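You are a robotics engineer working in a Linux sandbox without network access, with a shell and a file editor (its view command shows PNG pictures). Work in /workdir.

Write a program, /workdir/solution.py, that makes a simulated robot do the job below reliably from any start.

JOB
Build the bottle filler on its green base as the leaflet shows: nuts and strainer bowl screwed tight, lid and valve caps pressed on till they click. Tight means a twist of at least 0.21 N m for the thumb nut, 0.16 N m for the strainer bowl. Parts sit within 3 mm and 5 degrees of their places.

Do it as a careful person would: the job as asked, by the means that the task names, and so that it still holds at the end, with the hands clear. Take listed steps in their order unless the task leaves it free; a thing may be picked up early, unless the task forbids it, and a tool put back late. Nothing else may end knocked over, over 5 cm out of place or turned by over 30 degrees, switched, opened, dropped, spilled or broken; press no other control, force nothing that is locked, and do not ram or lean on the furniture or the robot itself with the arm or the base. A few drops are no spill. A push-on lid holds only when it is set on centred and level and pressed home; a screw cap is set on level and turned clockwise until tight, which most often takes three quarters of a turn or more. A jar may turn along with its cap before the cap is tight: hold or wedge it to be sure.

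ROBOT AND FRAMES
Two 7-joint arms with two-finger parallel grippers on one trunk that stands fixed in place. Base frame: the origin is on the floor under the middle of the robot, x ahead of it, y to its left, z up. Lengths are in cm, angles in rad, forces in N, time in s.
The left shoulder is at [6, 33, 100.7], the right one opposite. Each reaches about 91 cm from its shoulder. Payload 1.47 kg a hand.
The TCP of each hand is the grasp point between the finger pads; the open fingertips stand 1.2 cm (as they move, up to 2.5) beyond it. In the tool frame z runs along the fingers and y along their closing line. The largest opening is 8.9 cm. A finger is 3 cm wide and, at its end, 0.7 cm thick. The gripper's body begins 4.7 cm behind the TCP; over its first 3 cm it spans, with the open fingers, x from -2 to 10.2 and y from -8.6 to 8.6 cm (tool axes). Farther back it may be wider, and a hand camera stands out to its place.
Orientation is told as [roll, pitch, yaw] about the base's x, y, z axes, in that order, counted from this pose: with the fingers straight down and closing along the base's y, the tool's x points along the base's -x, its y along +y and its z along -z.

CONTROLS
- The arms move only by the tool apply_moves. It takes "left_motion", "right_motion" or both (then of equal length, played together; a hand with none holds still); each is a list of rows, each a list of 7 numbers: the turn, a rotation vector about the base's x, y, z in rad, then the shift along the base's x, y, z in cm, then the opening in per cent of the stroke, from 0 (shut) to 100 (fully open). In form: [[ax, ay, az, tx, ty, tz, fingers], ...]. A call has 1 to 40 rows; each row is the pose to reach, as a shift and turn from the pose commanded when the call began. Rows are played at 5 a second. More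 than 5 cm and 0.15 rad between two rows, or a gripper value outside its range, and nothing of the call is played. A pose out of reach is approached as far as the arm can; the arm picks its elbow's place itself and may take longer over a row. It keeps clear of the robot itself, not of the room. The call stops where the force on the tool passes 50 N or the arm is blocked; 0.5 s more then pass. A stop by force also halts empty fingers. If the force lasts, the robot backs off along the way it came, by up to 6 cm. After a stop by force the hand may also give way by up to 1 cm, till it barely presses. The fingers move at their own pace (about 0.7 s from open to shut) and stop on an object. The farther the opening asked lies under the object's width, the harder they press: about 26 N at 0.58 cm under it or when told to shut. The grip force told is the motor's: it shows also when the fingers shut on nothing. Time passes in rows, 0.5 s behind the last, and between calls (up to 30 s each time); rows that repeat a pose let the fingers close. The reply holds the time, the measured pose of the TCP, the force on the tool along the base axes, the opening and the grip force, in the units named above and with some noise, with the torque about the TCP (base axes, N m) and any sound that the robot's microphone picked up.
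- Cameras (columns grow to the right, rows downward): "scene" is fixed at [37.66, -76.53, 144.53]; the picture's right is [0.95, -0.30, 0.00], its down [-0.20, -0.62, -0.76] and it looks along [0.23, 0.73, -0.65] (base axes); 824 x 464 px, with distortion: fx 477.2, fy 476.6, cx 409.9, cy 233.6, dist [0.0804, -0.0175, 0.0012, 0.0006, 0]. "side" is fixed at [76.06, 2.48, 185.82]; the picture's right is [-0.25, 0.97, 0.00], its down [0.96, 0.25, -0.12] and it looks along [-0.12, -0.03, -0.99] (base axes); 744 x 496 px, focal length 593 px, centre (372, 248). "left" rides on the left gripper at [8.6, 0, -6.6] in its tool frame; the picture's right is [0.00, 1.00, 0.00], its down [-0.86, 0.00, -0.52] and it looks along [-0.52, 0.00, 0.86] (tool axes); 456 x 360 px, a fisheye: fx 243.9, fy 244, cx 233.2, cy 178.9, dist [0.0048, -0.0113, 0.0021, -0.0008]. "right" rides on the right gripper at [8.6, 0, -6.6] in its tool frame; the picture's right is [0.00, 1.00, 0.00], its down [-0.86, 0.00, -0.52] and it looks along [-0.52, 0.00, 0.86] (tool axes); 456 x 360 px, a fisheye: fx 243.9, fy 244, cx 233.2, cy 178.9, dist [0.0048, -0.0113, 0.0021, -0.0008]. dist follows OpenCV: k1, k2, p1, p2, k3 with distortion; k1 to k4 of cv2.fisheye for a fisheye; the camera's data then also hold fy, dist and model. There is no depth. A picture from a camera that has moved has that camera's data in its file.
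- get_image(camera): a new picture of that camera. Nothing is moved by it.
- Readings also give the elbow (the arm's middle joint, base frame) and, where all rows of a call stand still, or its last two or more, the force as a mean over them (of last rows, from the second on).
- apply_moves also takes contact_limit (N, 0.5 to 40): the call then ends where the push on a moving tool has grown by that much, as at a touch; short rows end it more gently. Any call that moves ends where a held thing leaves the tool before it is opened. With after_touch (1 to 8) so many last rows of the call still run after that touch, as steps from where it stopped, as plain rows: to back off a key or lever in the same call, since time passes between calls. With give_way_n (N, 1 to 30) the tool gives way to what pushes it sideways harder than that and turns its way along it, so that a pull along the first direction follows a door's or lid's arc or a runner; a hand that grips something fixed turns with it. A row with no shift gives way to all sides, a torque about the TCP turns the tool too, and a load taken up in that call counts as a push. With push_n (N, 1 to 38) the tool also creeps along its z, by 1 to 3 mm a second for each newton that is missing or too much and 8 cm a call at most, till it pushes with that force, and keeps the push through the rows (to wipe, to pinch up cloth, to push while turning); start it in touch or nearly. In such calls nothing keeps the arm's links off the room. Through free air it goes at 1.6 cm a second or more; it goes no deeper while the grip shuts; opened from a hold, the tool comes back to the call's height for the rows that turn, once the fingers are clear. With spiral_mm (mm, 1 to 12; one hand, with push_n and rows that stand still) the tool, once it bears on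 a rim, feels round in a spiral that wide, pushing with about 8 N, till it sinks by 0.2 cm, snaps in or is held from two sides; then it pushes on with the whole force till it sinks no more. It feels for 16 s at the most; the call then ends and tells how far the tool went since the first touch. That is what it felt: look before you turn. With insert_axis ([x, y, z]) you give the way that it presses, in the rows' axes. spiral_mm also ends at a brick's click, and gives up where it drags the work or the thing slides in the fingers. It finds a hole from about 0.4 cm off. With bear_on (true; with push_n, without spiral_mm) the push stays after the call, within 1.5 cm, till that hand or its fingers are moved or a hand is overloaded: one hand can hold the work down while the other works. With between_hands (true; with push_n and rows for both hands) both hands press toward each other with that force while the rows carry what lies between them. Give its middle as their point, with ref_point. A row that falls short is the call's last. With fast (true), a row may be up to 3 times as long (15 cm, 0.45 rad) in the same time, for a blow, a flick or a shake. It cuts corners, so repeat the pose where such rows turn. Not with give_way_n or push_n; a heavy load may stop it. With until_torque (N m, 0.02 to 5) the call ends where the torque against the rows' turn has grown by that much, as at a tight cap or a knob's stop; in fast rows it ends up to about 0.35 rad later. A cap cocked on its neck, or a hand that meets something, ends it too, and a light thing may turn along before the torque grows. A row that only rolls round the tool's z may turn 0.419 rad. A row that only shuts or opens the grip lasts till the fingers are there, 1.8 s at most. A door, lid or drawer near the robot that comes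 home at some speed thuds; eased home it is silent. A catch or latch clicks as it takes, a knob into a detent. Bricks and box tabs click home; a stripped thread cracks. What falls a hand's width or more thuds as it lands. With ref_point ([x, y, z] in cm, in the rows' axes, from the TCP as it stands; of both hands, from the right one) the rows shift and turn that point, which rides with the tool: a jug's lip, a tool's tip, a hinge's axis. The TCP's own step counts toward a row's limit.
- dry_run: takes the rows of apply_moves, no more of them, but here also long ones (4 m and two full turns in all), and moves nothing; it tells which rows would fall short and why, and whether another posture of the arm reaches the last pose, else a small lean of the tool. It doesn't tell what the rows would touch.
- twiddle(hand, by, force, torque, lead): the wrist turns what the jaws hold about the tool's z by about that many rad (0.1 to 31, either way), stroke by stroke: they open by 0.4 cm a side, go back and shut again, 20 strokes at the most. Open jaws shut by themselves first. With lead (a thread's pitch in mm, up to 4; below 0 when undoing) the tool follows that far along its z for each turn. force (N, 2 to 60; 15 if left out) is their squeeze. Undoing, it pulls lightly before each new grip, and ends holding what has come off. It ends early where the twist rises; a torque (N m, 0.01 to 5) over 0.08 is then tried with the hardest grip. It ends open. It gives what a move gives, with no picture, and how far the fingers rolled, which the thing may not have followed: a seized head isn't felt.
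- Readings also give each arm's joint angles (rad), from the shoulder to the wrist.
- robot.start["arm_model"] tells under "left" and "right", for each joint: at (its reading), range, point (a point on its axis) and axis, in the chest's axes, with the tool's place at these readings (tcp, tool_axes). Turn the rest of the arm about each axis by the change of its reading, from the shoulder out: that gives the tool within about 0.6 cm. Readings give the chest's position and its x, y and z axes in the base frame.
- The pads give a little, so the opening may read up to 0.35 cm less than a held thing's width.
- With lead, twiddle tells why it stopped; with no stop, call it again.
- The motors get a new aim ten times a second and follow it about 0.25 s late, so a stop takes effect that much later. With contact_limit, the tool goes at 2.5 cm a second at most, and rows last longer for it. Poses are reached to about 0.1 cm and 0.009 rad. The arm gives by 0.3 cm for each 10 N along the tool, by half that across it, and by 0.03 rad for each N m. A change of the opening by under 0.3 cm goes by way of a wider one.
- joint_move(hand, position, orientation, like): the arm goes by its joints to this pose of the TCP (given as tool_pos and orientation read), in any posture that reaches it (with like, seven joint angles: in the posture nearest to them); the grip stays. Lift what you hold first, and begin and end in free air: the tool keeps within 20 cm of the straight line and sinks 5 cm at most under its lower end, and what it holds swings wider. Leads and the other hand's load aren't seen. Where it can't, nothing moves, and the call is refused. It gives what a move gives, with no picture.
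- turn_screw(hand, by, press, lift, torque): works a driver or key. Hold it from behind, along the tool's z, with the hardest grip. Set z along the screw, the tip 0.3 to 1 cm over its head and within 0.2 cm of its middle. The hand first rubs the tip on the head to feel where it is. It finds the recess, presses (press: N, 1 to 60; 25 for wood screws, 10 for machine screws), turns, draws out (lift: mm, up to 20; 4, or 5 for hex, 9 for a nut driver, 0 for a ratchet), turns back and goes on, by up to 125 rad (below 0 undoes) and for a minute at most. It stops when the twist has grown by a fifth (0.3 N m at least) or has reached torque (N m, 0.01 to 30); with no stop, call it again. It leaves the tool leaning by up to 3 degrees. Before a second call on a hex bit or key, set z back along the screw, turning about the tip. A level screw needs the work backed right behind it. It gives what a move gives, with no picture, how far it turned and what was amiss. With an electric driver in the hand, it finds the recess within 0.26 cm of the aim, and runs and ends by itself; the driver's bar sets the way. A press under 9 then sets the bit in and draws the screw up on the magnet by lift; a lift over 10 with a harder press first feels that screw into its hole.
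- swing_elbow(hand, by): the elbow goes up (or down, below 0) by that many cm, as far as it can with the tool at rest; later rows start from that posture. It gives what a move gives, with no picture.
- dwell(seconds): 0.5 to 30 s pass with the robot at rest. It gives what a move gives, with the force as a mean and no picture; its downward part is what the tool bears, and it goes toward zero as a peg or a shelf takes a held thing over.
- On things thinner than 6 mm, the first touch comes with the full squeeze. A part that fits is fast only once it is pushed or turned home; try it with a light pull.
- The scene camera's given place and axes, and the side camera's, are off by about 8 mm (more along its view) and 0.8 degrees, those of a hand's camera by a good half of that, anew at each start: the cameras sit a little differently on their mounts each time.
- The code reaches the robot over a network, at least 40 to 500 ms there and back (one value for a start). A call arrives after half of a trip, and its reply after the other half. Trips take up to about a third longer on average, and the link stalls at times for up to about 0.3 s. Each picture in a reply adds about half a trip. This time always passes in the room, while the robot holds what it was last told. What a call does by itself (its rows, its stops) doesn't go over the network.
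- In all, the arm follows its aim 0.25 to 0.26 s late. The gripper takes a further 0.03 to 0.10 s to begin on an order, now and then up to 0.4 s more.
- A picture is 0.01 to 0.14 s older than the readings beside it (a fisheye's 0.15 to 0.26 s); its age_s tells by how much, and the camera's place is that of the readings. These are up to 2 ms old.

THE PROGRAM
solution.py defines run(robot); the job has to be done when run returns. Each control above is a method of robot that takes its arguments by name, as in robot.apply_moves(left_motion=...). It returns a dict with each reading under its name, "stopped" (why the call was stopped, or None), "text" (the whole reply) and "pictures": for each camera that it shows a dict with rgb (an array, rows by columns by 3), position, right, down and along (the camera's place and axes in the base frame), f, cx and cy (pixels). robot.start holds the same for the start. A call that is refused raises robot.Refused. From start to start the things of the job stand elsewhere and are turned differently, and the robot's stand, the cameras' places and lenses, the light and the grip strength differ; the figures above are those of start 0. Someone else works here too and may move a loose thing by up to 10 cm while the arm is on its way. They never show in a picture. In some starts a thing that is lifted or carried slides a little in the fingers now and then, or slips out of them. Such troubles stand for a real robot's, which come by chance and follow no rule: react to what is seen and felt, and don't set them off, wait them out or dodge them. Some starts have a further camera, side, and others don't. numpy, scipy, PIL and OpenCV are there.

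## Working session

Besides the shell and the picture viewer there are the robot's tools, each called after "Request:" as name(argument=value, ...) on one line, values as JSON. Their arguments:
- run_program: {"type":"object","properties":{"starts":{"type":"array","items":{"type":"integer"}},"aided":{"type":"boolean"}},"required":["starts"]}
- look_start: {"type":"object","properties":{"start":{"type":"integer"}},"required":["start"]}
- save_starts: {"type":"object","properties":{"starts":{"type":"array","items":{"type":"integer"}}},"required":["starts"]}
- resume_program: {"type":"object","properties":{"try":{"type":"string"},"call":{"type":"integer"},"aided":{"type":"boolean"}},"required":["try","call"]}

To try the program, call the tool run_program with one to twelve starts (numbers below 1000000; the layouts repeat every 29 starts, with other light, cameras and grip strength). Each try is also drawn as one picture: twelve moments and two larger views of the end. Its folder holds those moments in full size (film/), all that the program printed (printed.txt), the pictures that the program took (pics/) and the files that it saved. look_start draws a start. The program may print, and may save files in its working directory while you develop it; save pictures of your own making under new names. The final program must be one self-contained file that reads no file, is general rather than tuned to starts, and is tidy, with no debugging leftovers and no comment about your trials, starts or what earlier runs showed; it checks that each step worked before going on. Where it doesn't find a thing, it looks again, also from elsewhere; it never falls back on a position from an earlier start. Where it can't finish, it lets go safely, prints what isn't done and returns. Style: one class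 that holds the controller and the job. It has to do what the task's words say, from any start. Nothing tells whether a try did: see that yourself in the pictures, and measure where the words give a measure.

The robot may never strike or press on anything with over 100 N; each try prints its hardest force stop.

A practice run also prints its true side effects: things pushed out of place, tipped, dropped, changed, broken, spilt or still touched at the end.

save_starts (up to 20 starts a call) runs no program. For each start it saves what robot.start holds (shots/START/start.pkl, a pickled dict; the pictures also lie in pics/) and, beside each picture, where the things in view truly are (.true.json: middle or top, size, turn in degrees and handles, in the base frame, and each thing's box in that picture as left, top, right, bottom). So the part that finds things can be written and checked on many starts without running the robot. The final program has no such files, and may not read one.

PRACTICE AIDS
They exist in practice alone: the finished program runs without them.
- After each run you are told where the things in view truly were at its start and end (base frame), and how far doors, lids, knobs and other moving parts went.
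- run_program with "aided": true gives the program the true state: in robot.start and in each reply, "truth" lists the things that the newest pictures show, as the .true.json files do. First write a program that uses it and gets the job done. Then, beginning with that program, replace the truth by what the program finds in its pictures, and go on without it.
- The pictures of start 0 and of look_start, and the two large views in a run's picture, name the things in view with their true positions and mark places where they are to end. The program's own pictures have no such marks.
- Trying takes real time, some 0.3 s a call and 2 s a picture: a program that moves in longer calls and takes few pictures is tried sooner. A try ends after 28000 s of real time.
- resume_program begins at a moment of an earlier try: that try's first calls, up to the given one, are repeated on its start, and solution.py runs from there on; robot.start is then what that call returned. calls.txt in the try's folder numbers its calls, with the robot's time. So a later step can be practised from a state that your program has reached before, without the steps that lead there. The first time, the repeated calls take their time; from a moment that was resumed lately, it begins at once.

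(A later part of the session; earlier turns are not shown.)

```bash
cd /workdir; cat /tmp/bash_jobs.1000/875b53eb0f64/rc 2>/dev/null; wc -l /tmp/c0.txt; ps aux | grep python | head; wc src/*.py
```

```text
80 /tmp/c0.txt
agent     4778  0.0  0.0   4320  2664 ?        S    08:12   0:00 grep python
   332   2351  16519 src/a_head.py
   494   3338  28859 src/b_see.py
   388   2536  21279 src/c_move.py
   521   3435  29509 src/d_job.py
   140    874   7423 src/z_dev.py
  1875  12534 103589 total
```

```bash
cd /workdir; cat src/a_head.py
```

```text
"""Builds the bottle filler on its green base, in the order of the leaflet.

The hand cameras are calibrated on the base. Parts are found by their colour and
measured by fitting their edges: on the bench, in the fingers and once in place.
Lengths are in cm; yaw, tilt and lean are in degrees.
"""
import re
from functools import lru_cache, partial
from itertools import chain
from types import SimpleNamespace as Record

import cv2
import numpy as np
from scipy.ndimage import gaussian_filter1d
from scipy.optimize import least_squares
from scipy.spatial.transform import Rotation
from scipy.special import ndtr

HANDS = ("left", "right")
UP = np.array([0.0, 0.0, 1.0])
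FINGERS_DOWN = np.diag([-1.0, 1.0, -1.0])
FLIPS = ((1, 1, 1), (1, -1, -1), (-1, -1, 1), (-1, 1, -1))
WRIST = (0.0, 0.0, -24.7)
STROKE = 8.9
SPREAD = 1.0
FRONT = 50.5
LANES = (57.5, 60.0, 62.5)
BESIDE = [(x, 0) for x in (-6.5, -8, -9, -10, -11, -12.5)] + [(x, y * side) for side in (1, -1) for x, y in (
    (-9, 5), (-10.5, 5), (0, 8), (0, 11), (-3, 11), (0, 16), (-5, 16), (-5, 21), (-5, 27))]
WALL = 60.0
TRIALS = [(0.25 * x, 0.2 * y, 0) for x, y in ((0, 0), (1, 0), (-1, 0), (0, 1), (0, -1), (2, 0), (-2, 0),
                                              (1, 1), (-1, -1), (1, -1), (-1, 1))]
SHOULDERS = {"left": (6.0, 33.0, 0.0), "right": (6.0, -33.0, 0.0)}


def other_hand(hand):
    return HANDS[1 - HANDS.index(hand)]


def frame(position=(0, 0, 0), turn=(0, 0, 0)):
    """A pose from a position and turns about x, y and z."""
    pose = np.eye(4)
    pose[:3, :3] = Rotation.from_euler("xyz", turn, degrees=True).as_matrix()
    pose[:3, 3] = position
    return pose


def tool_frame(position, yaw, tilt=0.0, roll=0.0):
    """A hand's pose. With a tilt above 0 the fingers point toward the camera's side."""
    pose = frame(position, (roll, tilt, yaw))
    pose[:3, :3] = pose[:3, :3] @ FINGERS_DOWN
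    return pose


def tool_angles(pose):
    roll, tilt, yaw = Rotation.from_matrix(pose[:3, :3] @ FINGERS_DOWN).as_euler("xyz", degrees=True)
    return np.array([yaw % 360, tilt, roll])


def nudge(step):
    """A pose from a shift and a rotation vector."""
    pose = np.eye(4)
    pose[:3, :3] = Rotation.from_rotvec(np.array(step[3:6], float)).as_matrix()
    pose[:3, 3] = step[:3]
    return pose


def shifted(pose, by):
    pose = pose.copy()
    pose[:3, 3] += by
    return pose


def place(pose, points):
    points = np.asarray(points)
    return (points.reshape(-1, 3) @ pose[:3, :3].T + pose[:3, 3]).reshape(points.shape)


def inverse(pose):
    return np.linalg.inv(pose)


def yaw_of(pose):
    return np.degrees(np.arctan2(pose[1, 0], pose[0, 0]))


def lean_of(pose):
    return np.degrees(np.arccos(np.clip(pose[2, 2], -1, 1)))


def box(hx, hy, z0, z1, x=0.0, y=0.0):
    """A solid: middle, half sizes and whether it is round."""
    return x, y, (z0 + z1) / 2, hx, hy, (z1 - z0) / 2, False


def drum(radius, z0, z1, x=0.0, y=0.0):
    return x, y, (z0 + z1) / 2, radius, radius, (z1 - z0) / 2, True


def line(start, end, spacing=0.4):
    """Points along an edge, each with the edge's direction."""
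    start, end = np.array(start, float), np.array(end, float)
    length = np.linalg.norm(end - start)
    count = max(2, int(length / spacing))
    points = start + (end - start) * ((np.arange(count) + 1) / (count + 1))[:, None]
    return np.hstack([points, np.tile((end - start) / length, (count, 1))])


def ring(radius, z, x=0.0, y=0.0, spacing=0.22):
    angle = np.linspace(0, 2 * np.pi, max(8, int(2 * np.pi * radius / spacing)), endpoint=False)
    cos, sin, zero = np.cos(angle), np.sin(angle), 0 * angle
    return np.column_stack([x + radius * cos, y + radius * sin, z + zero, -sin, cos, zero])


def oblong(hx, hy, z, x=0.0, y=0.0, spacing=0.4):
    corners = [(x + a * hx, y + b * hy, z) for a, b in ((1, 1), (-1, 1), (-1, -1), (1, -1))]
    return np.vstack([line(corners[i - 1], corners[i], spacing) for i in range(4)])


def outline(solid, z, grow=0.0, spacing=1.0):
    x, y, _, hx, hy, _, is_round = solid
    if is_round:
        return ring(hx + grow, z, x, y, spacing)[:, :3]
    corners = [(x + a * (hx + grow), y + b * (hy + grow), z) for a in (-1, 1) for b in (-1, 1)]
    return np.vstack([corners, oblong(hx + grow, hy + grow, z, x, y, spacing)[:, :3]])


def skin(solid, spacing=1.2, grow=0.0):
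    """Points on a solid's surface."""
    x, y, z, _, _, hz, _ = solid
    hz = max(hz + grow, 0.0)
    levels = np.linspace(z - hz, z + hz, 2 + int(2 * hz / spacing))
    return np.vstack([outline(solid, level, grow, spacing) for level in levels] + [[x, y, z - hz], [x, y, z + hz]])


@lru_cache(maxsize=None)
def hull(solid):
    return np.vstack([outline(solid, solid[2] + side * solid[5], 0.1, 2.0) for side in (-1, 1)])


def distance(solids, points):
    """How far each point lies outside the nearest solid; below 0 inside."""
    offset = np.abs(points[..., None, :] - solids[:, :3])
    radius = solids[:, 3] * solids[:, 6]
    ex, ey = offset[..., 0] - solids[:, 3] + radius, offset[..., 1] - solids[:, 4] + radius
    flat = np.hypot(np.maximum(ex, 0), np.maximum(ey, 0)) + np.minimum(np.maximum(ex, ey), 0) - radius
    high = offset[..., 2] - solids[:, 5]
    return (np.hypot(np.maximum(flat, 0), np.maximum(high, 0)) + np.minimum(np.maximum(flat, high), 0)).min(-1)


def blocked(solids, eye, points, grow):
    """The share of the way from each point to the eye that lies behind a solid; 0 where the way is free."""
    ray = (eye - points)[:, None] + 1e-9
    start = points[:, None] - solids[:, :3]
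    half = solids[:, 3:6] + grow
    first, second = (-half - start) / ray, (half - start) / ray
    enter, leave = np.minimum(first, second).max(-1), np.maximum(first, second).min(-1)
    a = (ray[..., :2] ** 2).sum(-1)
    b = (ray[..., :2] * start[..., :2]).sum(-1)
    root = np.sqrt(np.maximum(b * b - a * ((start[..., :2] ** 2).sum(-1) - half[:, 0] ** 2), 0))
    is_round = solids[:, 6] > 0
    enter = np.where(is_round, np.maximum(enter, (-b - root) / a), enter)
    leave = np.where(is_round, np.minimum(leave, (-b + root) / a), leave)
    return np.where((leave > np.maximum(enter, 0)) & (enter < 1), leave, 0).max(1)


def shell(solids):
    """Points spread evenly over the outside of some solids, each with its outward direction."""
    solids = np.array(solids, float)
    low, high = (solids[:, :3] - solids[:, 3:6]).min(0), (solids[:, :3] + solids[:, 3:6]).max(0)
    points = np.random.default_rng(0).uniform(low - 0.1, high + 0.1, (20000, 3))
    points = points[np.abs(distance(solids, points) - 0.05) < 0.05]
    slopes = distance(solids, points[:, None] + 0.01 * np.eye(3)) - distance(solids, points)[:, None]
    return np.hstack([points, slopes / 0.01])


def fingertip(opening):
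    """How far the fingertips stand beyond the TCP: the fingers swing on links."""
    return np.sqrt(5.5 ** 2 - (opening / 2 - 0.9) ** 2) - 3.0


def hand_solids(opening):
    """The fingers, body and camera of a hand, in its tool frame."""
    tip, inner = fingertip(opening), opening / 2
    solids = []
    for side in (-1, 1):
        solids += [box(1.55, 0.37, tip - 4.0, tip, y=side * (inner + 0.37)),
                   box(1.0, 0.35, tip - 4.0, tip - 1.1, y=side * (inner + 1.0)),
                   box(1.5, 0.95, tip - 7.0, tip - 4.0, y=side * (inner + 1.0)),
                   box(0.9, 0.8, tip - 7.0, tip - 4.6, y=side * (inner + 2.5)),
                   box(0.8, 0.8, tip - 8.0, tip - 5.8, y=side * (inner + 3.9))]
    return solids + [box(2.7, 5.2, -9.0, -4.7, x=0.3), box(3.6, 5.0, -15.0, -9.0), drum(4.4, -28.0, -15.0),
                     box(1.3, 2.0, -12.0, -8.3, x=-4.3), box(1.9, 1.7, -10.0, -6.3, x=9.3)]


@lru_cache(maxsize=None)
def hand_shape(opening):
    solids = hand_solids(opening)
    return np.array(solids, float), np.vstack([skin(solid, 0.6 if solid[4] < 0.5 else 2.0) for solid in solids])


def between(start, end, pace, turn=0.13):
    """Evenly spaced tool poses up to end. The yaw never passes 0, where the wrist has its stop."""
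    angles = tool_angles(start), tool_angles(end)
    shift = end[:3, 3] - start[:3, 3]
    count = int(max(np.linalg.norm(shift) / pace, np.radians(np.abs(angles[1] - angles[0]).sum()) / turn)) + 1
    return [tool_frame(start[:3, 3] + share * shift, *(angles[0] + share * (angles[1] - angles[0])))
            for share in np.arange(1, count + 1) / count]


def step_to(start, end):
    """The rotation vector and the shift, along the base's axes, from one pose to another."""
    return np.r_[Rotation.from_matrix(end[:3, :3] @ start[:3, :3].T).as_rotvec(), end[:3, 3] - start[:3, 3]]


def stepped(pose, step):
    return shifted(frame(pose[:3, 3]) @ nudge([0, 0, 0, *step[:3]]) @ frame(-pose[:3, 3]) @ pose, step[3:])


def top_grasp(width, low, tilt):
    """A tool pose whose pads, shut to this width, span the z axis with their low corner at the given height."""
    pose, tip = tool_frame((0, 0, 0), 0, tilt), fingertip(width)
    across, *corners = place(pose, [(-0.8 * np.clip(tilt / 30, -1, 1), 0, tip), (-1.5, 0, tip), (1.5, 0, tip)])
    return shifted(pose, (-across[0], 0, low - min(corner[2] for corner in corners)))


def side_grasp(width, low, tilt, height, past):
    """A tool pose whose pads reach only so far past the z axis: about this height on it, but not below low."""
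    pose, side = tool_frame((0, 0, 0), 0, tilt), -np.sign(tilt)
    pad = place(pose, np.mgrid[-1.5:1.6:0.25, 0:1, -2.5:0.1:0.25].reshape(3, -1).T + UP * fingertip(width))
    beyond = side * pad[:, 0] - (side * pad[:, 0]).max() + past
    return shifted(pose, (side * beyond[0] - pad[0, 0], 0, max(height - pad[beyond > 0, 2].mean(), low - pad[:, 2].min())))


def way_out(tool):
    """The steepest direction in which open fingers come off what they stand round."""
    out = UP - tool[2, 1] * tool[:3, 1]
    return out / np.linalg.norm(out)


def kind(name, colour, solids, edges, walls=(), patch=None, turns=(0,), leans=(0,), grip=(None, None)):
    """A sort of thing, with its origin under its middle and its length along y.

    edges and walls (radius, from, to) are what a camera sees of it; patch is the solid that shows its
    colour; turns are the yaws at which it looks the same (None: all) and leans those at which it can
    be let go. grip is the width that the fingers span, on the first solid, and the height that they
    have to stay above to build it in.
    """
    patch = patch or solids[0]
    spacing, slack = max(0.8, max(patch[3:6]) / 6), max(0.2, patch[3] / 12, patch[4] / 40)
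    points = np.vstack([skin(solid, 1.5 * spacing) for solid in solids])
    return Record(name=name, colour=colour, solids=np.array(solids, float), edges=np.vstack(edges), walls=walls,
                  skin=points, middle=(points.max(0) + points.min(0)) / 2, half=np.ptp(points, axis=0) / 2,
                  shell=shell(solids), core=skin(patch, spacing, -slack), height=points[:, 2].max(), turns=turns, leans=leans,
                  halo=np.array([outline(patch, patch[2] + side * patch[5], slack + 0.5, spacing) for side in (-1, 1)]),
                  width=grip[0], hold_above=grip[1])


def resting(sort, lean):
    """The pose of a thing that rests at this lean on the plane z = 0."""
    pose = frame(turn=(0, lean, 0))
    if sort is LEAFLET:
        return shifted(pose, 0.6 * UP)
    return shifted(pose, (-place(pose, sort.core)[:, 0].mean(), 0, -place(pose, sort.skin)[:, 2].min()))


def new_thing(sort, pose, sunk=0.0):
    """sunk is how deep it stands in its holder; trace, its edges as the camera saw them when it was gripped;
    missed, once it isn't where it was last seen, says near what point and in which seats to look for it."""
    return Record(kind=sort, pose=pose, sunk=sunk, missed=None, built=sort.width is None, trace=None)


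def new_seat(pose, depth=0.0, slack=0.5, drop=0.0, tray=False, snaps=False, screw=None):
    """Where a thing is to be let go. depth is how far it goes in, slack how high it may stop and still be in,
    and drop how far it sinks from there by itself. In a tray, one end may catch on the rim. screw holds the
    torque, the pitch and the length of a thread. A seat without depth is a spot on the bench."""
    return Record(pose=pose, depth=depth, slack=slack, drop=drop, tray=tray, snaps=snaps, screw=screw)


SOCKETS = (13.5, -13.5)
STATIONS = (-9.0, -3.5, 2.0)
INLET = 7.75
PLATE = 1.0

BASE = kind("base", "green",
            [box(4.5, 17, 0, PLATE), box(3.4, 8.45, PLATE, 1.55, y=-3.5)]
            + [box(1.8, 1.8, PLATE, 4.2, y=y) for y in SOCKETS],
            [oblong(4.47, 16.97, 0.88, spacing=0.6), oblong(0.83, 2.83, PLATE, -2.18, 8.4, 0.3),
             oblong(3.37, 8.46, 1.48, y=-3.5, spacing=0.8), oblong(3.04, 8.03, 1.41, y=-3.5, spacing=0.8)]
            + [oblong(half, half, z, y=y) for y in SOCKETS for half, z in ((1.79, 4.07), (1.39, 4.17))]
            + [ring(0.33, PLATE, x, y) for x in (-3.51, 3.51) for y in (-16.09, 16.09)])
LEAFLET = kind("leaflet", "paper", [box(14.9, 20.8, -0.4, 0, x=14.9)], [oblong(14.9, 20.8, 0, x=14.9, spacing=0.8)],
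               leans=(-60,))
RACK = kind("rack", "brown", [box(2.0, 7.4, 0, 7.0), box(2.0, 4.9, 0, 3.8, y=12.3)],
            [oblong(2.0, 7.4, 7.0), oblong(2.0, 4.9, 3.8, y=12.3)] + [ring(1.27, 8.3, y=y) for y in (-4.8, 0, 4.8)])
PAN = kind("drip pan", "orange", [box(2.8, 7.8, 0, 1.8)],
           [oblong(2.8, 7.83, 1.65), oblong(2.52, 7.52, 1.7, spacing=0.6)], turns=(0, 180), grip=(5.6, 0.85))
NEST = kind("bottle nest", "dark", [box(2.4, 7.4, 0, 2.8)],
            [oblong(2.39, 7.38, 2.72), oblong(2.39, 7.38, 0.03)]
            + [ring(1.7, 2.8, y=y, spacing=0.35) for y in (-5.5, 0, 5.5)], turns=(0, 180), grip=(4.8, 1.7))
BOTTLE = kind("bottle", "pale", [drum(1.5, 0, 5.4), drum(1.15, 5.4, 6.6), drum(0.92, 6.6, 8.2)],
              [ring(1.44, 0.15), ring(1.49, 3.05), ring(1.5, 5.1), ring(0.9, 8.2)],
              walls=[(1.5, 0.4, 5.2), (0.92, 7.0, 8.1)], turns=None, leans=(0, 90), grip=(3.0, 3.0))
COLUMN = kind("column", "steel", [box(1.25, 1.25, 0, 13), drum(0.4, 13, 17)],
              [oblong(1.23, 1.23, 12.95, spacing=0.25), ring(0.36, 16.9)]
              + [line((x, y, 0), (x, y, 13), 0.6) for x in (-1.23, 1.23) for y in (-1.23, 1.23)],
              walls=[(0.4, 13.2, 16.8)], turns=(0, 90, 180, 270), leans=(0, 90), grip=(2.5, 10.6))
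MANIFOLD = kind("manifold", "white", [box(1.8, 15.5, 0, 2.55), drum(0.85, 2.55, 3.8, y=INLET)],
                [oblong(1.82, 15.52, 2.52, spacing=0.6), ring(0.56, 3.75, y=INLET), ring(0.85, 3.7, y=INLET)]
                + [ring(0.55, 2.55, y=y) for y in SOCKETS] + [ring(1.02, 2.55, y=y) for y in STATIONS],
                patch=box(1.8, 15.5, 2.3, 2.55), leans=(0, 90, 180, 270), grip=(3.6, 0.35))
NUT = kind("thumb nut", "dark", [drum(1.52, 0.62, 1.7), drum(0.92, 0, 0.62)],
           [ring(1.48, 1.58), ring(0.36, 1.66), ring(1.52, 0.66), ring(0.92, 0.02), ring(0.46, 0.02)],
           walls=[(1.52, 0.7, 1.5)], turns=None, leans=(0, 90, 180), grip=(3.05, 0.3))
BOWL = kind("strainer bowl", "pale", [drum(2.6, 1.4, 5.9), drum(1.9, 0, 1.4)],
            [ring(2.6, 5.85), ring(2.38, 5.9), ring(2.52, 1.42), ring(1.9, 0.05)], walls=[(2.6, 1.8, 5.7)],
            turns=None, leans=(0, 90, 180), grip=(5.2, 2.4))
STRAINER = kind("strainer", "orange", [drum(2.2, 0, 3.8)], [ring(2.17, 3.72), ring(1.87, 3.78), ring(2.2, 3.15)],
                walls=[(2.15, 0.4, 3.4)], patch=drum(2.2, 3.5, 3.8), turns=None, leans=(0, 90, 180),
                grip=(4.4, 2.7))
LID = kind("lid", "blue", [drum(2.87, 0, 1.3), drum(0.6, 1.3, 3.6)],
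           [ring(2.85, 1.22), ring(2.87, 0.03), ring(0.31, 3.6), ring(0.75, 1.3)],
           walls=[(2.87, 0.1, 1.1), (0.56, 1.6, 3.4)], turns=None, leans=(0, 50, 90, 136), grip=(5.74, 0.25))
SPOUT = kind("spout", "brass", [drum(1.3, 6.0, 7.4), drum(0.5, 7.4, 8.6), drum(0.9, 3.2, 6.0), drum(0.4, 0, 3.2)],
             [ring(1.26, 7.33), ring(0.47, 8.45), ring(1.3, 6.05)], walls=[(1.3, 6.1, 7.2), (0.5, 7.5, 8.4)],
             turns=None, leans=(0, 81.5), grip=(2.6, 6.25))
CAP = kind("valve cap", "red", [drum(1.48, 0.6, 2.0), drum(1.1, 0, 0.6)],
           [ring(1.46, 1.8), ring(1.46, 0.65), ring(1.05, 0.02), ring(0.52, 0.02)], walls=[(1.47, 0.7, 1.7)],
           turns=None, leans=(0, 90, 180), grip=(2.95, 0.5))

LOOSE = [(PAN, 1), (NEST, 1), (MANIFOLD, 1), (BOWL, 1), (LID, 1), (STRAINER, 1), (BOTTLE, 3), (NUT, 2), (CAP, 3)]
RACK_SLOTS = [(COLUMN, (0, y, 0.6), 3.2) for y in (9.8, 15.0)] + [(SPOUT, (0, y, 1.0), 6.0) for y in (-4.8, 0, 4.8)]
```

```bash
cd /workdir; cat src/b_see.py
```

```text
class BottleFiller:
    """Sees, moves the arms and does the job."""

    def __init__(self, robot):
        self.robot = robot
        self.reading = robot.start
        self.random = np.random.default_rng(0)
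        self.bench = 74.0
        self.region = (48, 92, -58, 56)
        self.things = []
        self.base = None
        self.done = 0
        self.arm_error = {hand: np.zeros(3) for hand in HANDS}
        self.mount = {hand: inverse(self.measured(hand)) @ self.camera_pose(robot.start["pictures"][hand])
                      for hand in HANDS}
        self.aim = {hand: self.measured(hand) for hand in HANDS}
        self.samples = {hand: 1 for hand in HANDS}
        self.shoulder = {hand: np.add(robot.start["chest position"], SHOULDERS[hand]) for hand in HANDS}
        self.opening = {hand: STROKE for hand in HANDS}
        self.held = None
        self.snapped = False

    # ---------------------------------------------------------------- pictures

    def measured(self, hand):
        roll, tilt, yaw = np.degrees(self.reading[hand + "_orientation"])
        return tool_frame(self.reading[hand + "_tool_pos"] + self.arm_error[hand], yaw, tilt, roll)

    @staticmethod
    def camera_pose(picture):
        axes = np.array([picture["right"], picture["down"], picture["along"]]).T
        return nudge([*picture["position"], *Rotation.from_matrix(axes).as_rotvec()])

    def look(self, hand):
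        picture = self.robot.get_image(camera=hand)["pictures"][hand]
        told = shifted(self.measured(hand), -self.arm_error[hand])
        return self.make_view(hand, picture, told, self.reading[hand + "_grip_width"])

    def make_view(self, hand, picture, told, opening):
        """A picture prepared for use. told is the hand's pose as the robot told it."""
        rgb = np.asarray(picture["rgb"], np.float32)
        rows, columns = np.indices(rgb.shape[:2])
        u, v = (columns - picture["cx"]) / picture["f"], (rows - picture["cy"]) / picture["f"]
        angle = np.hypot(u, v)
        lit = angle < 0.95
        lit[:4] = lit[-4:] = lit[:, :4] = lit[:, -4:] = False
        view = Record(hand=hand, lens=picture, told=told, lit=lit,
                      rays=np.stack([u, v, np.cos(angle) / np.sinc(angle / np.pi)], -1),
                      fingers=np.array(hand_solids(opening)[:11], float),
                      tone=cv2.GaussianBlur(np.sqrt(rgb * 255), (0, 0), 0.6))
        wood = self.on_bench(self.ground(view)) & self.open_pixels(view)
        view.colours = self.sort_colours(rgb, wood if wood.sum() > 300 else lit)
        return view

    @staticmethod
    def sort_colours(rgb, wood):
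        """Masks of the parts' colours, judged against the bench's wood so that the light doesn't matter."""
        ratio = np.log(cv2.GaussianBlur(rgb, (0, 0), 0.7) + 6)
        tint = ratio - ratio.mean(2, keepdims=True)
        odd = np.linalg.norm(tint[wood] - np.median(tint[wood], axis=0), axis=1)
        ratio -= np.median(ratio[wood][odd <= np.median(odd)], axis=0)
        light, red, blue = ratio.mean(2), ratio[..., 0] - ratio[..., 1], ratio[..., 2] - ratio[..., 1]
        white = (light > 0.02) & (blue > 0.07) & (red > -0.2) & (red < -0.02)
        return {"red": (red > 0.3) & (blue > 0.04),
                "orange": (red > 0.24) & (blue < -0.02) & (red > -0.45 * blue),
                "brass": (blue < -0.35) & (red < -0.45 * blue),
                "brown": (red > 0.08) & (red < 0.4) & (blue < -0.05) & (light < -0.1),
                "green": (red < -0.24) & (blue < 0.18),
                "blue": (red < -0.2) & (blue > 0.37),
                "pale": (red < -0.13) & (blue > 0.17) & (blue < 0.52) & (light > -0.6),
                "dark": (light < -0.33) & (np.abs(red + 0.08) < 0.14) & ((blue > 0.05) | (light < -1.1)),
                "steel": (np.abs(red + 0.06) < 0.16) & (blue > 0.045) & (light > -0.3),
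                "white": white,
                "paper": cv2.morphologyEx(white.astype(np.uint8), cv2.MORPH_CLOSE, np.ones((15, 15))) > 0}

    def tool(self, view):
        """Where the hand was when its camera took the picture."""
        return shifted(view.told, self.arm_error[view.hand])

    def eye(self, view):
        return self.tool(view) @ self.mount[view.hand]

    def ground(self, view):
        """Where the ray of each pixel meets the plane of the bench."""
        eye = self.eye(view)
        rays = view.rays @ eye[:3, :3].T
        return eye[:3, 3] + rays * (self.bench - eye[2, 3]) / np.minimum(rays[..., 2:], -0.01)

    @staticmethod
    def on_bench(points):
        return (np.abs(points[..., :2] - (FRONT + 20, 0)) < (19.5, 54)).all(-1)

    def project(self, view, points):
        x, y, z = np.moveaxis(place(inverse(self.eye(view)), points), -1, 0)
        across = np.sqrt(x * x + y * y) + 1e-9
        angle = np.arctan2(across, z)
        lens, square = view.lens, np.minimum(angle, 1.3) ** 2
        k1, k2, k3, k4 = lens["dist"]
        bent = angle * (1 + square * (k1 + square * (k2 + square * (k3 + square * k4)))) / across
        return np.stack([lens["f"] * x * bent + lens["cx"], lens["fy"] * y * bent + lens["cy"]], -1)

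    @staticmethod
    def pick_pixels(mask, pixels):
        pixels = np.rint(pixels).astype(int)
        return mask[np.clip(pixels[..., 1], 0, mask.shape[0] - 1), np.clip(pixels[..., 0], 0, mask.shape[1] - 1)]

    def in_sight(self, view, points, of):
        """Which points of a thing the camera sees past the fingers and other things. The bowl shows what it holds."""
        eye = self.eye(view)[:3, 3]
        seen = self.pick_pixels(view.lit, self.project(view, points))
        blocks = [(view.fingers, self.tool(view), 0.12)]
        blocks += [(thing.kind.solids, thing.pose, -0.05) for thing in self.things
                   if thing is not of and not thing.missed and not (thing.kind is BOWL and of.kind is STRAINER)]
        for solids, pose, grow in blocks:
            back = inverse(pose)
            seen &= blocked(solids, place(back, eye), place(back, points), grow) == 0
        return seen

    # ---------------------------------------------------------------- measuring by edges

    def visible_edges(self, view, thing, pose):
        """The thing's edges and outlines that this view shows, in the thing's frame."""
        if thing.trace is not None:
            return thing.trace
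        eye = place(inverse(pose), self.eye(view)[:3, 3])
        edges, away = [thing.kind.edges], np.hypot(eye[0], eye[1])
        for radius, z0, z1 in thing.kind.walls:
            for side in (-1, 1) if away > 1.5 * radius else ():
                angle = np.arctan2(eye[1], eye[0]) + side * np.arccos(radius / away)
                x, y = radius * np.cos(angle), radius * np.sin(angle)
                edges.append(line((x, y, z0), (x, y, z1), 0.25))
        edges = np.vstack(edges)
        shown = blocked(thing.kind.solids, eye, edges[:, :3], -0.16) == 0
        return edges[shown & self.in_sight(view, place(pose, edges[:, :3]), thing)]

    def edge_profiles(self, view, edges, pose, reach):
        """The picture's contrast across each edge point, in half pixels out to reach on both sides."""
        pixels = self.project(view, place(pose, edges[:, :3]))
        along = self.project(view, place(pose, edges[:, :3] + 0.02 * edges[:, 3:])) - pixels
        along /= np.linalg.norm(along, axis=1, keepdims=True) + 1e-9
        across = along[:, ::-1] * (-1, 1)
        steps = np.arange(-2 * reach - 1, 2 * reach + 2) / 2
        tone = 0
        for side in (-1, 0, 1):
            at = ((pixels + side * along)[:, None] + across[:, None] * steps[:, None]).astype(np.float32)
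            tone = tone + cv2.remap(view.tone, at[..., 0], at[..., 1], cv2.INTER_LINEAR) / 3
        return pixels, across, np.linalg.norm(tone[:, 2:] - tone[:, :-2], axis=2)

    def match_edges(self, view, edges, pose, reach):
        """The nearest clear edge of the picture for each point: pixel, normal and whether there is one."""
        pixels, across, contrast = self.edge_profiles(view, edges, pose, reach)
        steps = np.arange(-2 * reach + 1, 2 * reach) / 2
        before, here, after = contrast[:, :-2], contrast[:, 1:-1], contrast[:, 2:]
        peaks = here * (here >= np.maximum(before, after)) * (here > 3) * np.exp(-1.4 * (steps / reach) ** 2)
        best = np.arange(len(edges)), peaks.argmax(1)
        bend = before[best] - 2 * here[best] + after[best] - 1e-9
        offset = steps[best[1]] + np.clip(0.25 * (before[best] - after[best]) / bend, -0.5, 0.5)
        return pixels + across * offset[:, None], across, peaks.max(1) > 0

    def fit(self, views, thing, doubt, axes=None, start=None, loyal=0.0):
        """Fits a thing's edges to pictures. doubt says how far it may have shifted and turned along
        the axes (the base's, at the thing's middle, unless given). Returns the pose and the share of
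        its edge points that agree. A pose away from the start has to agree better by loyal."""
        start = thing.pose if start is None else start
        axes = frame(place(start, thing.kind.solids[0, :3])) if axes is None else axes
        free = np.diag(doubt)[np.flatnonzero(doubt)]
        local = inverse(axes) @ start

        def posed(amounts):
            return axes @ nudge(amounts @ free) @ local

        def sighted(amounts):
            seen = [(view, self.visible_edges(view, thing, posed(amounts))) for view in views]
            return [(view, edges) for view, edges in seen if len(edges) >= 12]

        def gather(measure, seen, amounts, reach):
            parts = [measure(view, edges, posed(amounts), reach) for view, edges in seen]
            return [np.concatenate(part) for part in zip(*parts)]

        def slopes(seen, amounts, across):
            poses = [posed(amounts + step) for step in np.vstack([0 * amounts, 0.01 * np.eye(len(free))])]
            pixels = np.hstack([self.project(view, [place(pose, edges[:, :3]) for pose in poses])
                                for view, edges in seen])
            return ((pixels[1:] - pixels[0]) * across).sum(2).T / 0.01, pixels[0]

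        def sampled(amounts):
            for scale in (1.0, 0.4, 0.15):
                seen = sighted(amounts)
                if not seen:
                    break
                _, across, contrast = gather(self.edge_profiles, seen, amounts, 24)
                slope, _ = slopes(seen, amounts, across)
                blur = max(0.6, scale * np.median(np.linalg.norm(slope, axis=1)) / 5)
                contrast = gaussian_filter1d(contrast / (contrast + 15), 2 * blur, axis=1)
                trials = scale * self.random.normal(size=(300 * len(free), len(free)))
                trials[0] = 0
                steps = np.clip(np.rint(48 + 2 * trials @ slope.T).astype(int), 0, 96)
                score = contrast[np.arange(len(slope)), steps].mean(1) - 0.003 * ((amounts + trials) ** 2).sum(1)
                amounts = amounts + trials[score.argmax()]
            return amounts

        def refined(amounts):
            seen = sighted(amounts)
            if not seen:
                return Record(pose=start, agree=0.0, count=0)
            for reach in (3, 2, 2):
                found, across, good = gather(self.match_edges, seen, amounts, reach)
                for _ in range(3):
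                    slope, pixels = slopes(seen, amounts, across)
                    miss = ((found - pixels) * across).sum(1)
                    weight = good / (1 + (miss / 0.7) ** 2)
                    normal = slope.T @ (slope * weight[:, None]) + np.eye(len(free))
                    amounts = amounts + np.linalg.solve(normal, slope.T @ (weight * miss) - amounts)
            return Record(pose=posed(amounts), agree=np.mean(good & (np.abs(miss) < 1.1)), count=len(miss))

        near, far = refined(np.zeros(len(free))), refined(sampled(np.zeros(len(free))))
        return far if far.agree > near.agree + loyal else near

    def fit_standing(self, views, thing):
        """Fits a thing that keeps its height and its lean."""
        size, turn = max(0.35, thing.kind.solids[0, 4] / 25), 0.03 * (thing.kind.turns is not None)
        if thing.kind.width and 10 < lean_of(thing.pose) < 170:
            size, turn = 0.5, 0.1
        doubt = np.array([size, size, 0, 0, 0, turn])
        return self.fit(views, thing, doubt, start=self.fit(views, thing, doubt).pose)

    def fit_shifted(self, views, thing):
        """Fits a standing thing. A long one shows nearly the same edges when it is shifted along itself."""
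        first = best = self.fit_standing(views, thing)
        for shift in np.arange(-10, 11, 1.25) if thing.kind.solids[0, 4] > 5 and not thing.sunk else ():
            other = self.fit(views, thing, np.array([0.4, 0.4, 0, 0, 0, 0.02]), start=first.pose @ frame((0, shift, 0)))
            if other.agree > max(best.agree, first.agree + 0.04) and other.count > 0.7 * first.count:
                best = other
        return best

    def traced(self, view, thing, pose):
        """The edges that this view shows of the thing near the pose, just where it shows them."""
        edges = self.visible_edges(view, thing, pose)
        found, across, good = self.match_edges(view, edges, pose, 2)
        points, along = place(pose, edges[:, :3]), edges[:, 3:] @ pose[:3, :3].T
        sideways = np.cross(along, points - self.eye(view)[:3, 3])
        sideways /= np.linalg.norm(sideways, axis=1, keepdims=True)
        pixels = self.project(view, points)
        rate = ((self.project(view, points + 0.01 * sideways) - pixels) * across).sum(1) / 0.01
        points += sideways * (((found - pixels) * across).sum(1) / rate)[:, None]
        return np.hstack([place(inverse(thing.pose), points), along @ thing.pose[:3, :3]])[good]

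    def colour_share(self, view, thing, pose):
        """How much of the thing's patch has its colour in this view; None if the view hardly shows it."""
        core = place(pose, thing.kind.core)
        shown = self.in_sight(view, core, thing)
        if shown.mean() < 0.5:
            return None
        return self.pick_pixels(view.colours[thing.kind.colour], self.project(view, core[shown])).mean()

    # ---------------------------------------------------------------- finding by colour

    def open_pixels(self, view):
        """The pixels that show neither the fingers nor a known thing."""
        covers = [(view.fingers, self.tool(view))]
        covers += [(thing.kind.solids, thing.pose) for thing in self.things if not thing.missed]
        mask = view.lit.astype(np.uint8)
        for solids, pose in covers:
            for solid in solids:
                pixels = self.project(view, place(pose, hull(tuple(solid))))
                if self.pick_pixels(view.lit, pixels).any():
                    cv2.fillConvexPoly(mask, cv2.convexHull(np.rint(pixels).astype(np.int32)), 0)
        return mask > 0

    def spots(self, views, sort, rest, yaws):
        """Poses on the bench where the views show a patch of this sort's colour and size, best first."""
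        step = max(0.3, sort.solids[0, 3] / 15)
        near, far, right, left = self.region
        near += 24 * (sort is LEAFLET)
        grid = np.mgrid[near:far:step, right:left:step, self.bench:self.bench + 0.5].reshape(3, -1).T
        core, halo = place(rest, sort.core), place(rest, sort.halo)
        middle = core[core[:, 2] < core[:, 2].min() + 9].mean(0)
        masks = [self.open_pixels(view) for view in views]
        masks = [(view, clear, view.colours[sort.colour] & clear) for view, clear in zip(views, masks)]
        votes = [self.pick_pixels(cv2.blur(colour.astype(np.float32), (15, 15)), self.project(view, grid + middle))
                 for view, _, colour in masks]
        grid = grid[np.argsort(-np.sum(votes, 0))[:min(4000, (np.max(votes, 0) > 0.25).sum())]]
        if not len(grid):
            return []

        def score(at, yaw, thin=1):
            turn = frame(turn=(0, 0, yaw))
            inner, outer = at[:, None] + place(turn, core[::thin]), at[:, None, None] + place(turn, halo[:, ::thin])
            hits = total = most = 0
            for view, clear, colour in masks:
                inside, around = self.project(view, inner), self.project(view, outer)
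                shown = self.pick_pixels(clear, inside).mean(1)
                weight = shown / np.linalg.norm(at - self.eye(view)[:3, 3], axis=1) ** 4
                spill = self.pick_pixels(colour, around).all(1).mean(1)
                hits = hits + weight * (self.pick_pixels(colour, inside).mean(1) - spill)
                total, most = total + weight * shown, np.maximum(most, shown)
            return hits / (total + 1e-12) * np.minimum(1, most / (0.4 if sort is LEAFLET else 0.7))

        rough = np.array([score(grid, yaw, len(core) // 12 | 1) for yaw in yaws[::2]])
        turns, rough = np.array(yaws[::2])[rough.argmax(0)], rough.max(0)
        found = []
        while rough.max() > 0.4 and len(found) < 6:
            best = rough.argmax()
            close = np.linalg.norm(grid - grid[best], axis=1) < max(1.6 * sort.solids[0, 3], 0.5 * sort.solids[0, 4])
            at = grid[close][np.argsort(-rough[close])[:80]]
            tried = [yaw for yaw in yaws if abs(yaw - turns[best]) < 7]
            fine = np.array([score(at, yaw) for yaw in tried])
            row = fine.max(1).argmax()
            found.append((fine.max(), frame(at[fine[row] > fine.max() - 0.02].mean(0), (0, 0, tried[row]))))
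            rough[close] = 0
        return sorted(found, key=lambda spot: -spot[0])

    def candidates(self, views, sort, count):
        """The likeliest poses of such things standing on the bench, each with a score from colour and edges."""
        rest = resting(sort, sort.leans[0])
        if sort.turns is None:
            yaws = (0,)
        else:
            yaws = np.arange(-33, 34, 3) if sort.width is None else np.arange(-90, 90, 3)
        found = []
        for score, spot in self.spots(views, sort, rest, yaws)[:count]:
            if score < 0.45:
                break
            nearest = sorted(views, key=lambda view: np.linalg.norm(self.eye(view)[:2, 3] - spot[:2, 3]))[:3]
            for turn in (0, 180) if sort is MANIFOLD else (0,):
                result = self.fit_standing(nearest, new_thing(sort, spot @ frame(turn=(0, 0, turn)) @ rest))
                self.note("candidate", sort.name, score, result)
                if result.agree > 0.4 and score + result.agree > (1.65 if sort is MANIFOLD else 1.1):
                    found.append((score + 2 * result.agree, result.pose))
        return found

    def find(self, views, sort, count):
        """Adds things of this sort from the views until count of them are known. Says whether they are."""
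        def wanted():
            return count - len(self.all_of(sort))

        found = self.candidates(views, sort, wanted() + 1) if wanted() else []
        for _, pose in sorted(found, key=lambda candidate: -candidate[0]):
            inside = place(pose, np.vstack([sort.core, sort.solids[:, :3]]))
            if wanted() and all(distance(other.kind.solids, place(inverse(other.pose), inside)).min() > -0.3
                                for other in self.things):
                self.things.append(new_thing(sort, pose))
        return not wanted()

    def all_of(self, sort, built=None):
        return [thing for thing in self.things if thing.kind is sort and built in (None, thing.built)]

    # ---------------------------------------------------------------- finding what has fallen

    def backdrop(self, view, colour):
        """For every third pixel: how far it sees until it meets something known, and whether that is a thing
        against which this colour would stand out."""
        eye, ground, colour = self.eye(view)[:3, 3], self.ground(view)[1::3, 1::3], colour[1::3, 1::3]
        covers = [(view.fingers, self.tool(view))]
        covers += [(thing.kind.solids, thing.pose) for thing in self.things if not thing.missed]
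        shares = [np.where(self.on_bench(ground), 0, 1e-6)]
        for solids, pose in covers:
            back = inverse(pose)
            shares.append(blocked(solids, place(back, eye), place(back, ground).reshape(-1, 3), 0.15).reshape(colour.shape))
        front, plain = np.argmax(shares, 0), view.lit[1::3, 1::3].copy()
        for index, share in enumerate(shares):
            shown = (front == index) & (share > 0) & plain
            if colour[shown].sum() > (0.2 if index else 0.04) * shown.sum():
                plain &= cv2.dilate(shown.astype(np.uint8), np.ones((3, 3))) == 0
        return np.linalg.norm(ground - eye, axis=2) * (1 - np.max(shares, 0)), plain

    def colour_votes(self, views, sort, points):
        """How far the views agree that there is something of this sort's colour at each point, from -1 to 1."""
        votes, count = 0, 1
        for view in views:
            colour = view.colours[sort.colour]
            depth, plain = self.backdrop(view, colour)
            pixels = self.project(view, points)
            third = (pixels - 1) / 3
            seen = self.pick_pixels(plain, third) & self.pick_pixels(view.lit, pixels)
            seen &= np.linalg.norm(points - self.eye(view)[:3, 3], axis=-1) < self.pick_pixels(depth, third) + 0.3
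            votes, count = votes + seen * self.pick_pixels(cv2.blur(2.0 * colour - 1, (3, 3)), pixels), count + seen
        return votes / count

    def guesses(self, views, sort):
        """Rough poses, at any height and lean, in which such a thing fills what the views show of its colour.
        Each comes with its score, and with whether it is one of the thing's rests."""
        corner, step = np.array([FRONT - 6, -WALL, self.bench - 0.75]), 0.5
        grid = corner + step * np.moveaxis(np.indices((100, 240, 52)), 0, -1)
        votes = self.colour_votes(views, sort, grid)
        votes[:, :, 0] = -1
        shell = sort.shell[:120]
        inner, outer = (shell[:, :3] + by * shell[:, 3:] - sort.middle for by in (-0.25, 0.8))

        def score(turns, middles):
            def at(points):
                cells = np.rint((points @ turns.transpose(0, 2, 1) + (middles - corner)[:, None]) / step).astype(int)
                return votes.flat[np.ravel_multi_index(np.moveaxis(cells, -1, 0), votes.shape, mode="clip")]

            weight = np.clip(turns[:, 2] @ shell[:, 3:].T + (0 if sort.colour in ("white", "steel") else 1.2), 0, 1)
            filled = (at(inner) * weight).sum(1) / (0.5 * weight.sum(1) + 10)
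            return filled - np.maximum(at(outer), 0).mean(1) - 0.01 * (middles[:, 2] - self.bench)

        def rests(count):
            angles = np.column_stack([self.random.choice(sort.leans, count), 360 * self.random.random(count)])
            return angles, Rotation.from_euler("yz", angles, degrees=True).as_matrix()

        def pose_of(turn, middle):
            return nudge([*middle, *Rotation.from_matrix(turn).as_rotvec()]) @ frame(-sort.middle)

        odds, found = np.maximum(votes, 1e-3).ravel() ** 6, []
        turns = np.vstack([rests(15000)[1], Rotation.random(15000, self.random).as_matrix()])
        middles = grid.reshape(-1, 3)[self.random.choice(len(odds), len(turns), p=odds / odds.sum())]
        middles -= (turns @ inner[self.random.integers(len(inner), size=len(turns)), :, None])[..., 0]
        scores = score(turns, middles)
        for _ in range(5):
            near = np.linalg.norm(middles - middles[scores.argmax()], axis=1) < 1 + sort.half.max()
            turn, middle, rank = turns[near], middles[near], scores[near]
            scores[near] = -9
            for spread in 0.75 ** np.arange(7):
                kept = self.random.choice(np.argsort(-rank)[:25], 1500)
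                noise = spread * self.random.normal(size=(1500, 6))
                turn = Rotation.from_rotvec(noise[:, :3] * 0.8 / (2 + sort.half.max())).as_matrix() @ turn[kept]
                middle = middle[kept] + 0.6 * noise[:, 3:]
                rank = score(turn, middle)
            best, turn, middle = rank.max(), turn[rank.argmax()], middle[rank.argmax()]
            found += [(best, pose_of(turn * flip, middle), False) for flip in FLIPS[:2 if sort.turns is None else 4]]
            angles, turn = rests(12000)
            middle = middle + self.random.normal(size=(len(turn), 3)) * (0.3 + sort.half.max() / 15)
            rank, bins = score(turn, middle), angles[:, 0] + angles[:, 1] // 30 * (sort.turns is not None or angles[:, 0] % 180 > 0)
            for index in (np.where(bins == each, rank, -9).argmax() for each in np.unique(bins)):
                found.append((rank[index], pose_of(turn[index], middle[index]), True))
        best = max(guess[0] for guess in found)
        return sorted((guess for guess in found if guess[0] > max(0.1, 0.6 * best)), key=lambda guess: -guess[0])

    def fit_guess(self, views, sort, pose, at_rest):
        """Fits a rough pose to the pictures. A rest keeps its lean, and lies on the bench if it comes near it."""
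        thing, leaning = new_thing(sort, pose), 0.15 * (not at_rest)
        turning = 0.15 * (sort.turns is not None or 1 < lean_of(pose) < 179)
        doubt = np.array([0.4, 0.4, 0.4, leaning, leaning, turning])
        pose = self.fit(views, thing, doubt).pose
        over_bench = place(pose, sort.skin)[:, 2].min() - self.bench
        if at_rest and over_bench < 0.5:
            pose, doubt[2] = shifted(pose, -over_bench * UP), 0
        if sort.turns is None:
            pose = frame(pose[:3, 3], (0, lean_of(pose), np.degrees(np.arctan2(pose[1, 2], pose[0, 2]))))
        return self.fit(views, thing, 0.6 * doubt, start=pose)

    def find_anyhow(self, views, thing):
        """The pose that the views bear out best for a missed thing, however it lies, or None. A pose counts
        for less if the thing would float or sink into something there."""
        sort, tried, results = thing.kind, [], []
        for score, pose, at_rest in self.guesses(views, sort):
            alike = [np.abs(step_to(pose, other) * (2, 2, 2, 1, 1, 1)).max() < 0.5 for other, rest in tried if rest == at_rest]
            if len(tried) < 40 and not any(alike):
                tried.append((pose, at_rest))
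                result = self.fit_guess(views, sort, pose, at_rest)
                gap = self.gaps(result.pose, sort.solids, sort.skin, thing).min()
                result.worth = result.agree + 0.05 * at_rest - 0.3 * max(0.0, abs(gap) - 0.25)
                result.score, result.at_rest = score, at_rest
                results.append(result)
        results.sort(key=lambda result: (0.6 - result.worth - 0.1 * result.score) * np.sqrt(result.count))
        self.results = results
        self.note("anyhow", thing.kind.name, len(results), *results[:1])
        return results[0].pose if results and results[0].worth > 0.6 and results[0].count > 50 else None

    # ---------------------------------------------------------------- calibration

    def calibrate(self, views):
        """Finds the base's pose, how each camera really sits on its hand, and how far the arms disagree."""
        base, mount, matches = self.base, self.mount, []
        for view in views:
            result = self.fit([view], base, np.array([0.7, 0.7, 0.7, 0, 0, 0.01]))
            result = self.fit([view], base, np.array([0.2, 0.2, 0.3, 0.01, 0.01, 0.01]), start=result.pose)
            self.note('view', view.hand, result)
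            if result.agree > 0.5 and result.count > 60:
                edges = self.visible_edges(view, base, result.pose)
                matches.append((view, edges, *self.match_edges(view, edges, result.pose, 2)))

        def misses(values):
            base.pose = frame(values[:3], (0, 0, values[3]))
            self.mount = {"left": mount["left"] @ nudge(values[4:10]), "right": mount["right"] @ nudge(values[10:16])}
            self.arm_error = dict(zip(HANDS, (values[16:], -values[16:])))
            parts = [values[4:] / ([1.0, 1.0, 1.0, 0.02, 0.02, 0.02] * 2 + [0.3] * 3)]
            for view, edges, found, across, good in matches:
                parts.append(((self.project(view, place(base.pose, edges[:, :3])) - found) * across).sum(1)[good])
            return np.concatenate(parts)

        values = np.array([*base.pose[:3, 3], yaw_of(base.pose)] + [0.0] * 15)
        sizes = [1.0] * 4 + [1.0, 1.0, 1.0, 0.02, 0.02, 0.02] * 2 + [1.0] * 3
        for scale in (3.0, 0.6, 0.5, 0.5):
            values = least_squares(misses, values, loss="cauchy", f_scale=scale, x_scale=sizes).x
            misses(values)
            matches = [(view, edges, *self.match_edges(view, edges, base.pose, 2)) for view, edges, *_ in matches]
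        self.bench = values[2]
        self.note('calibration', values, np.median(np.abs(misses(values))))
        return all(sum(match[0].hand == hand for match in matches) >= 3 for hand in HANDS)
```

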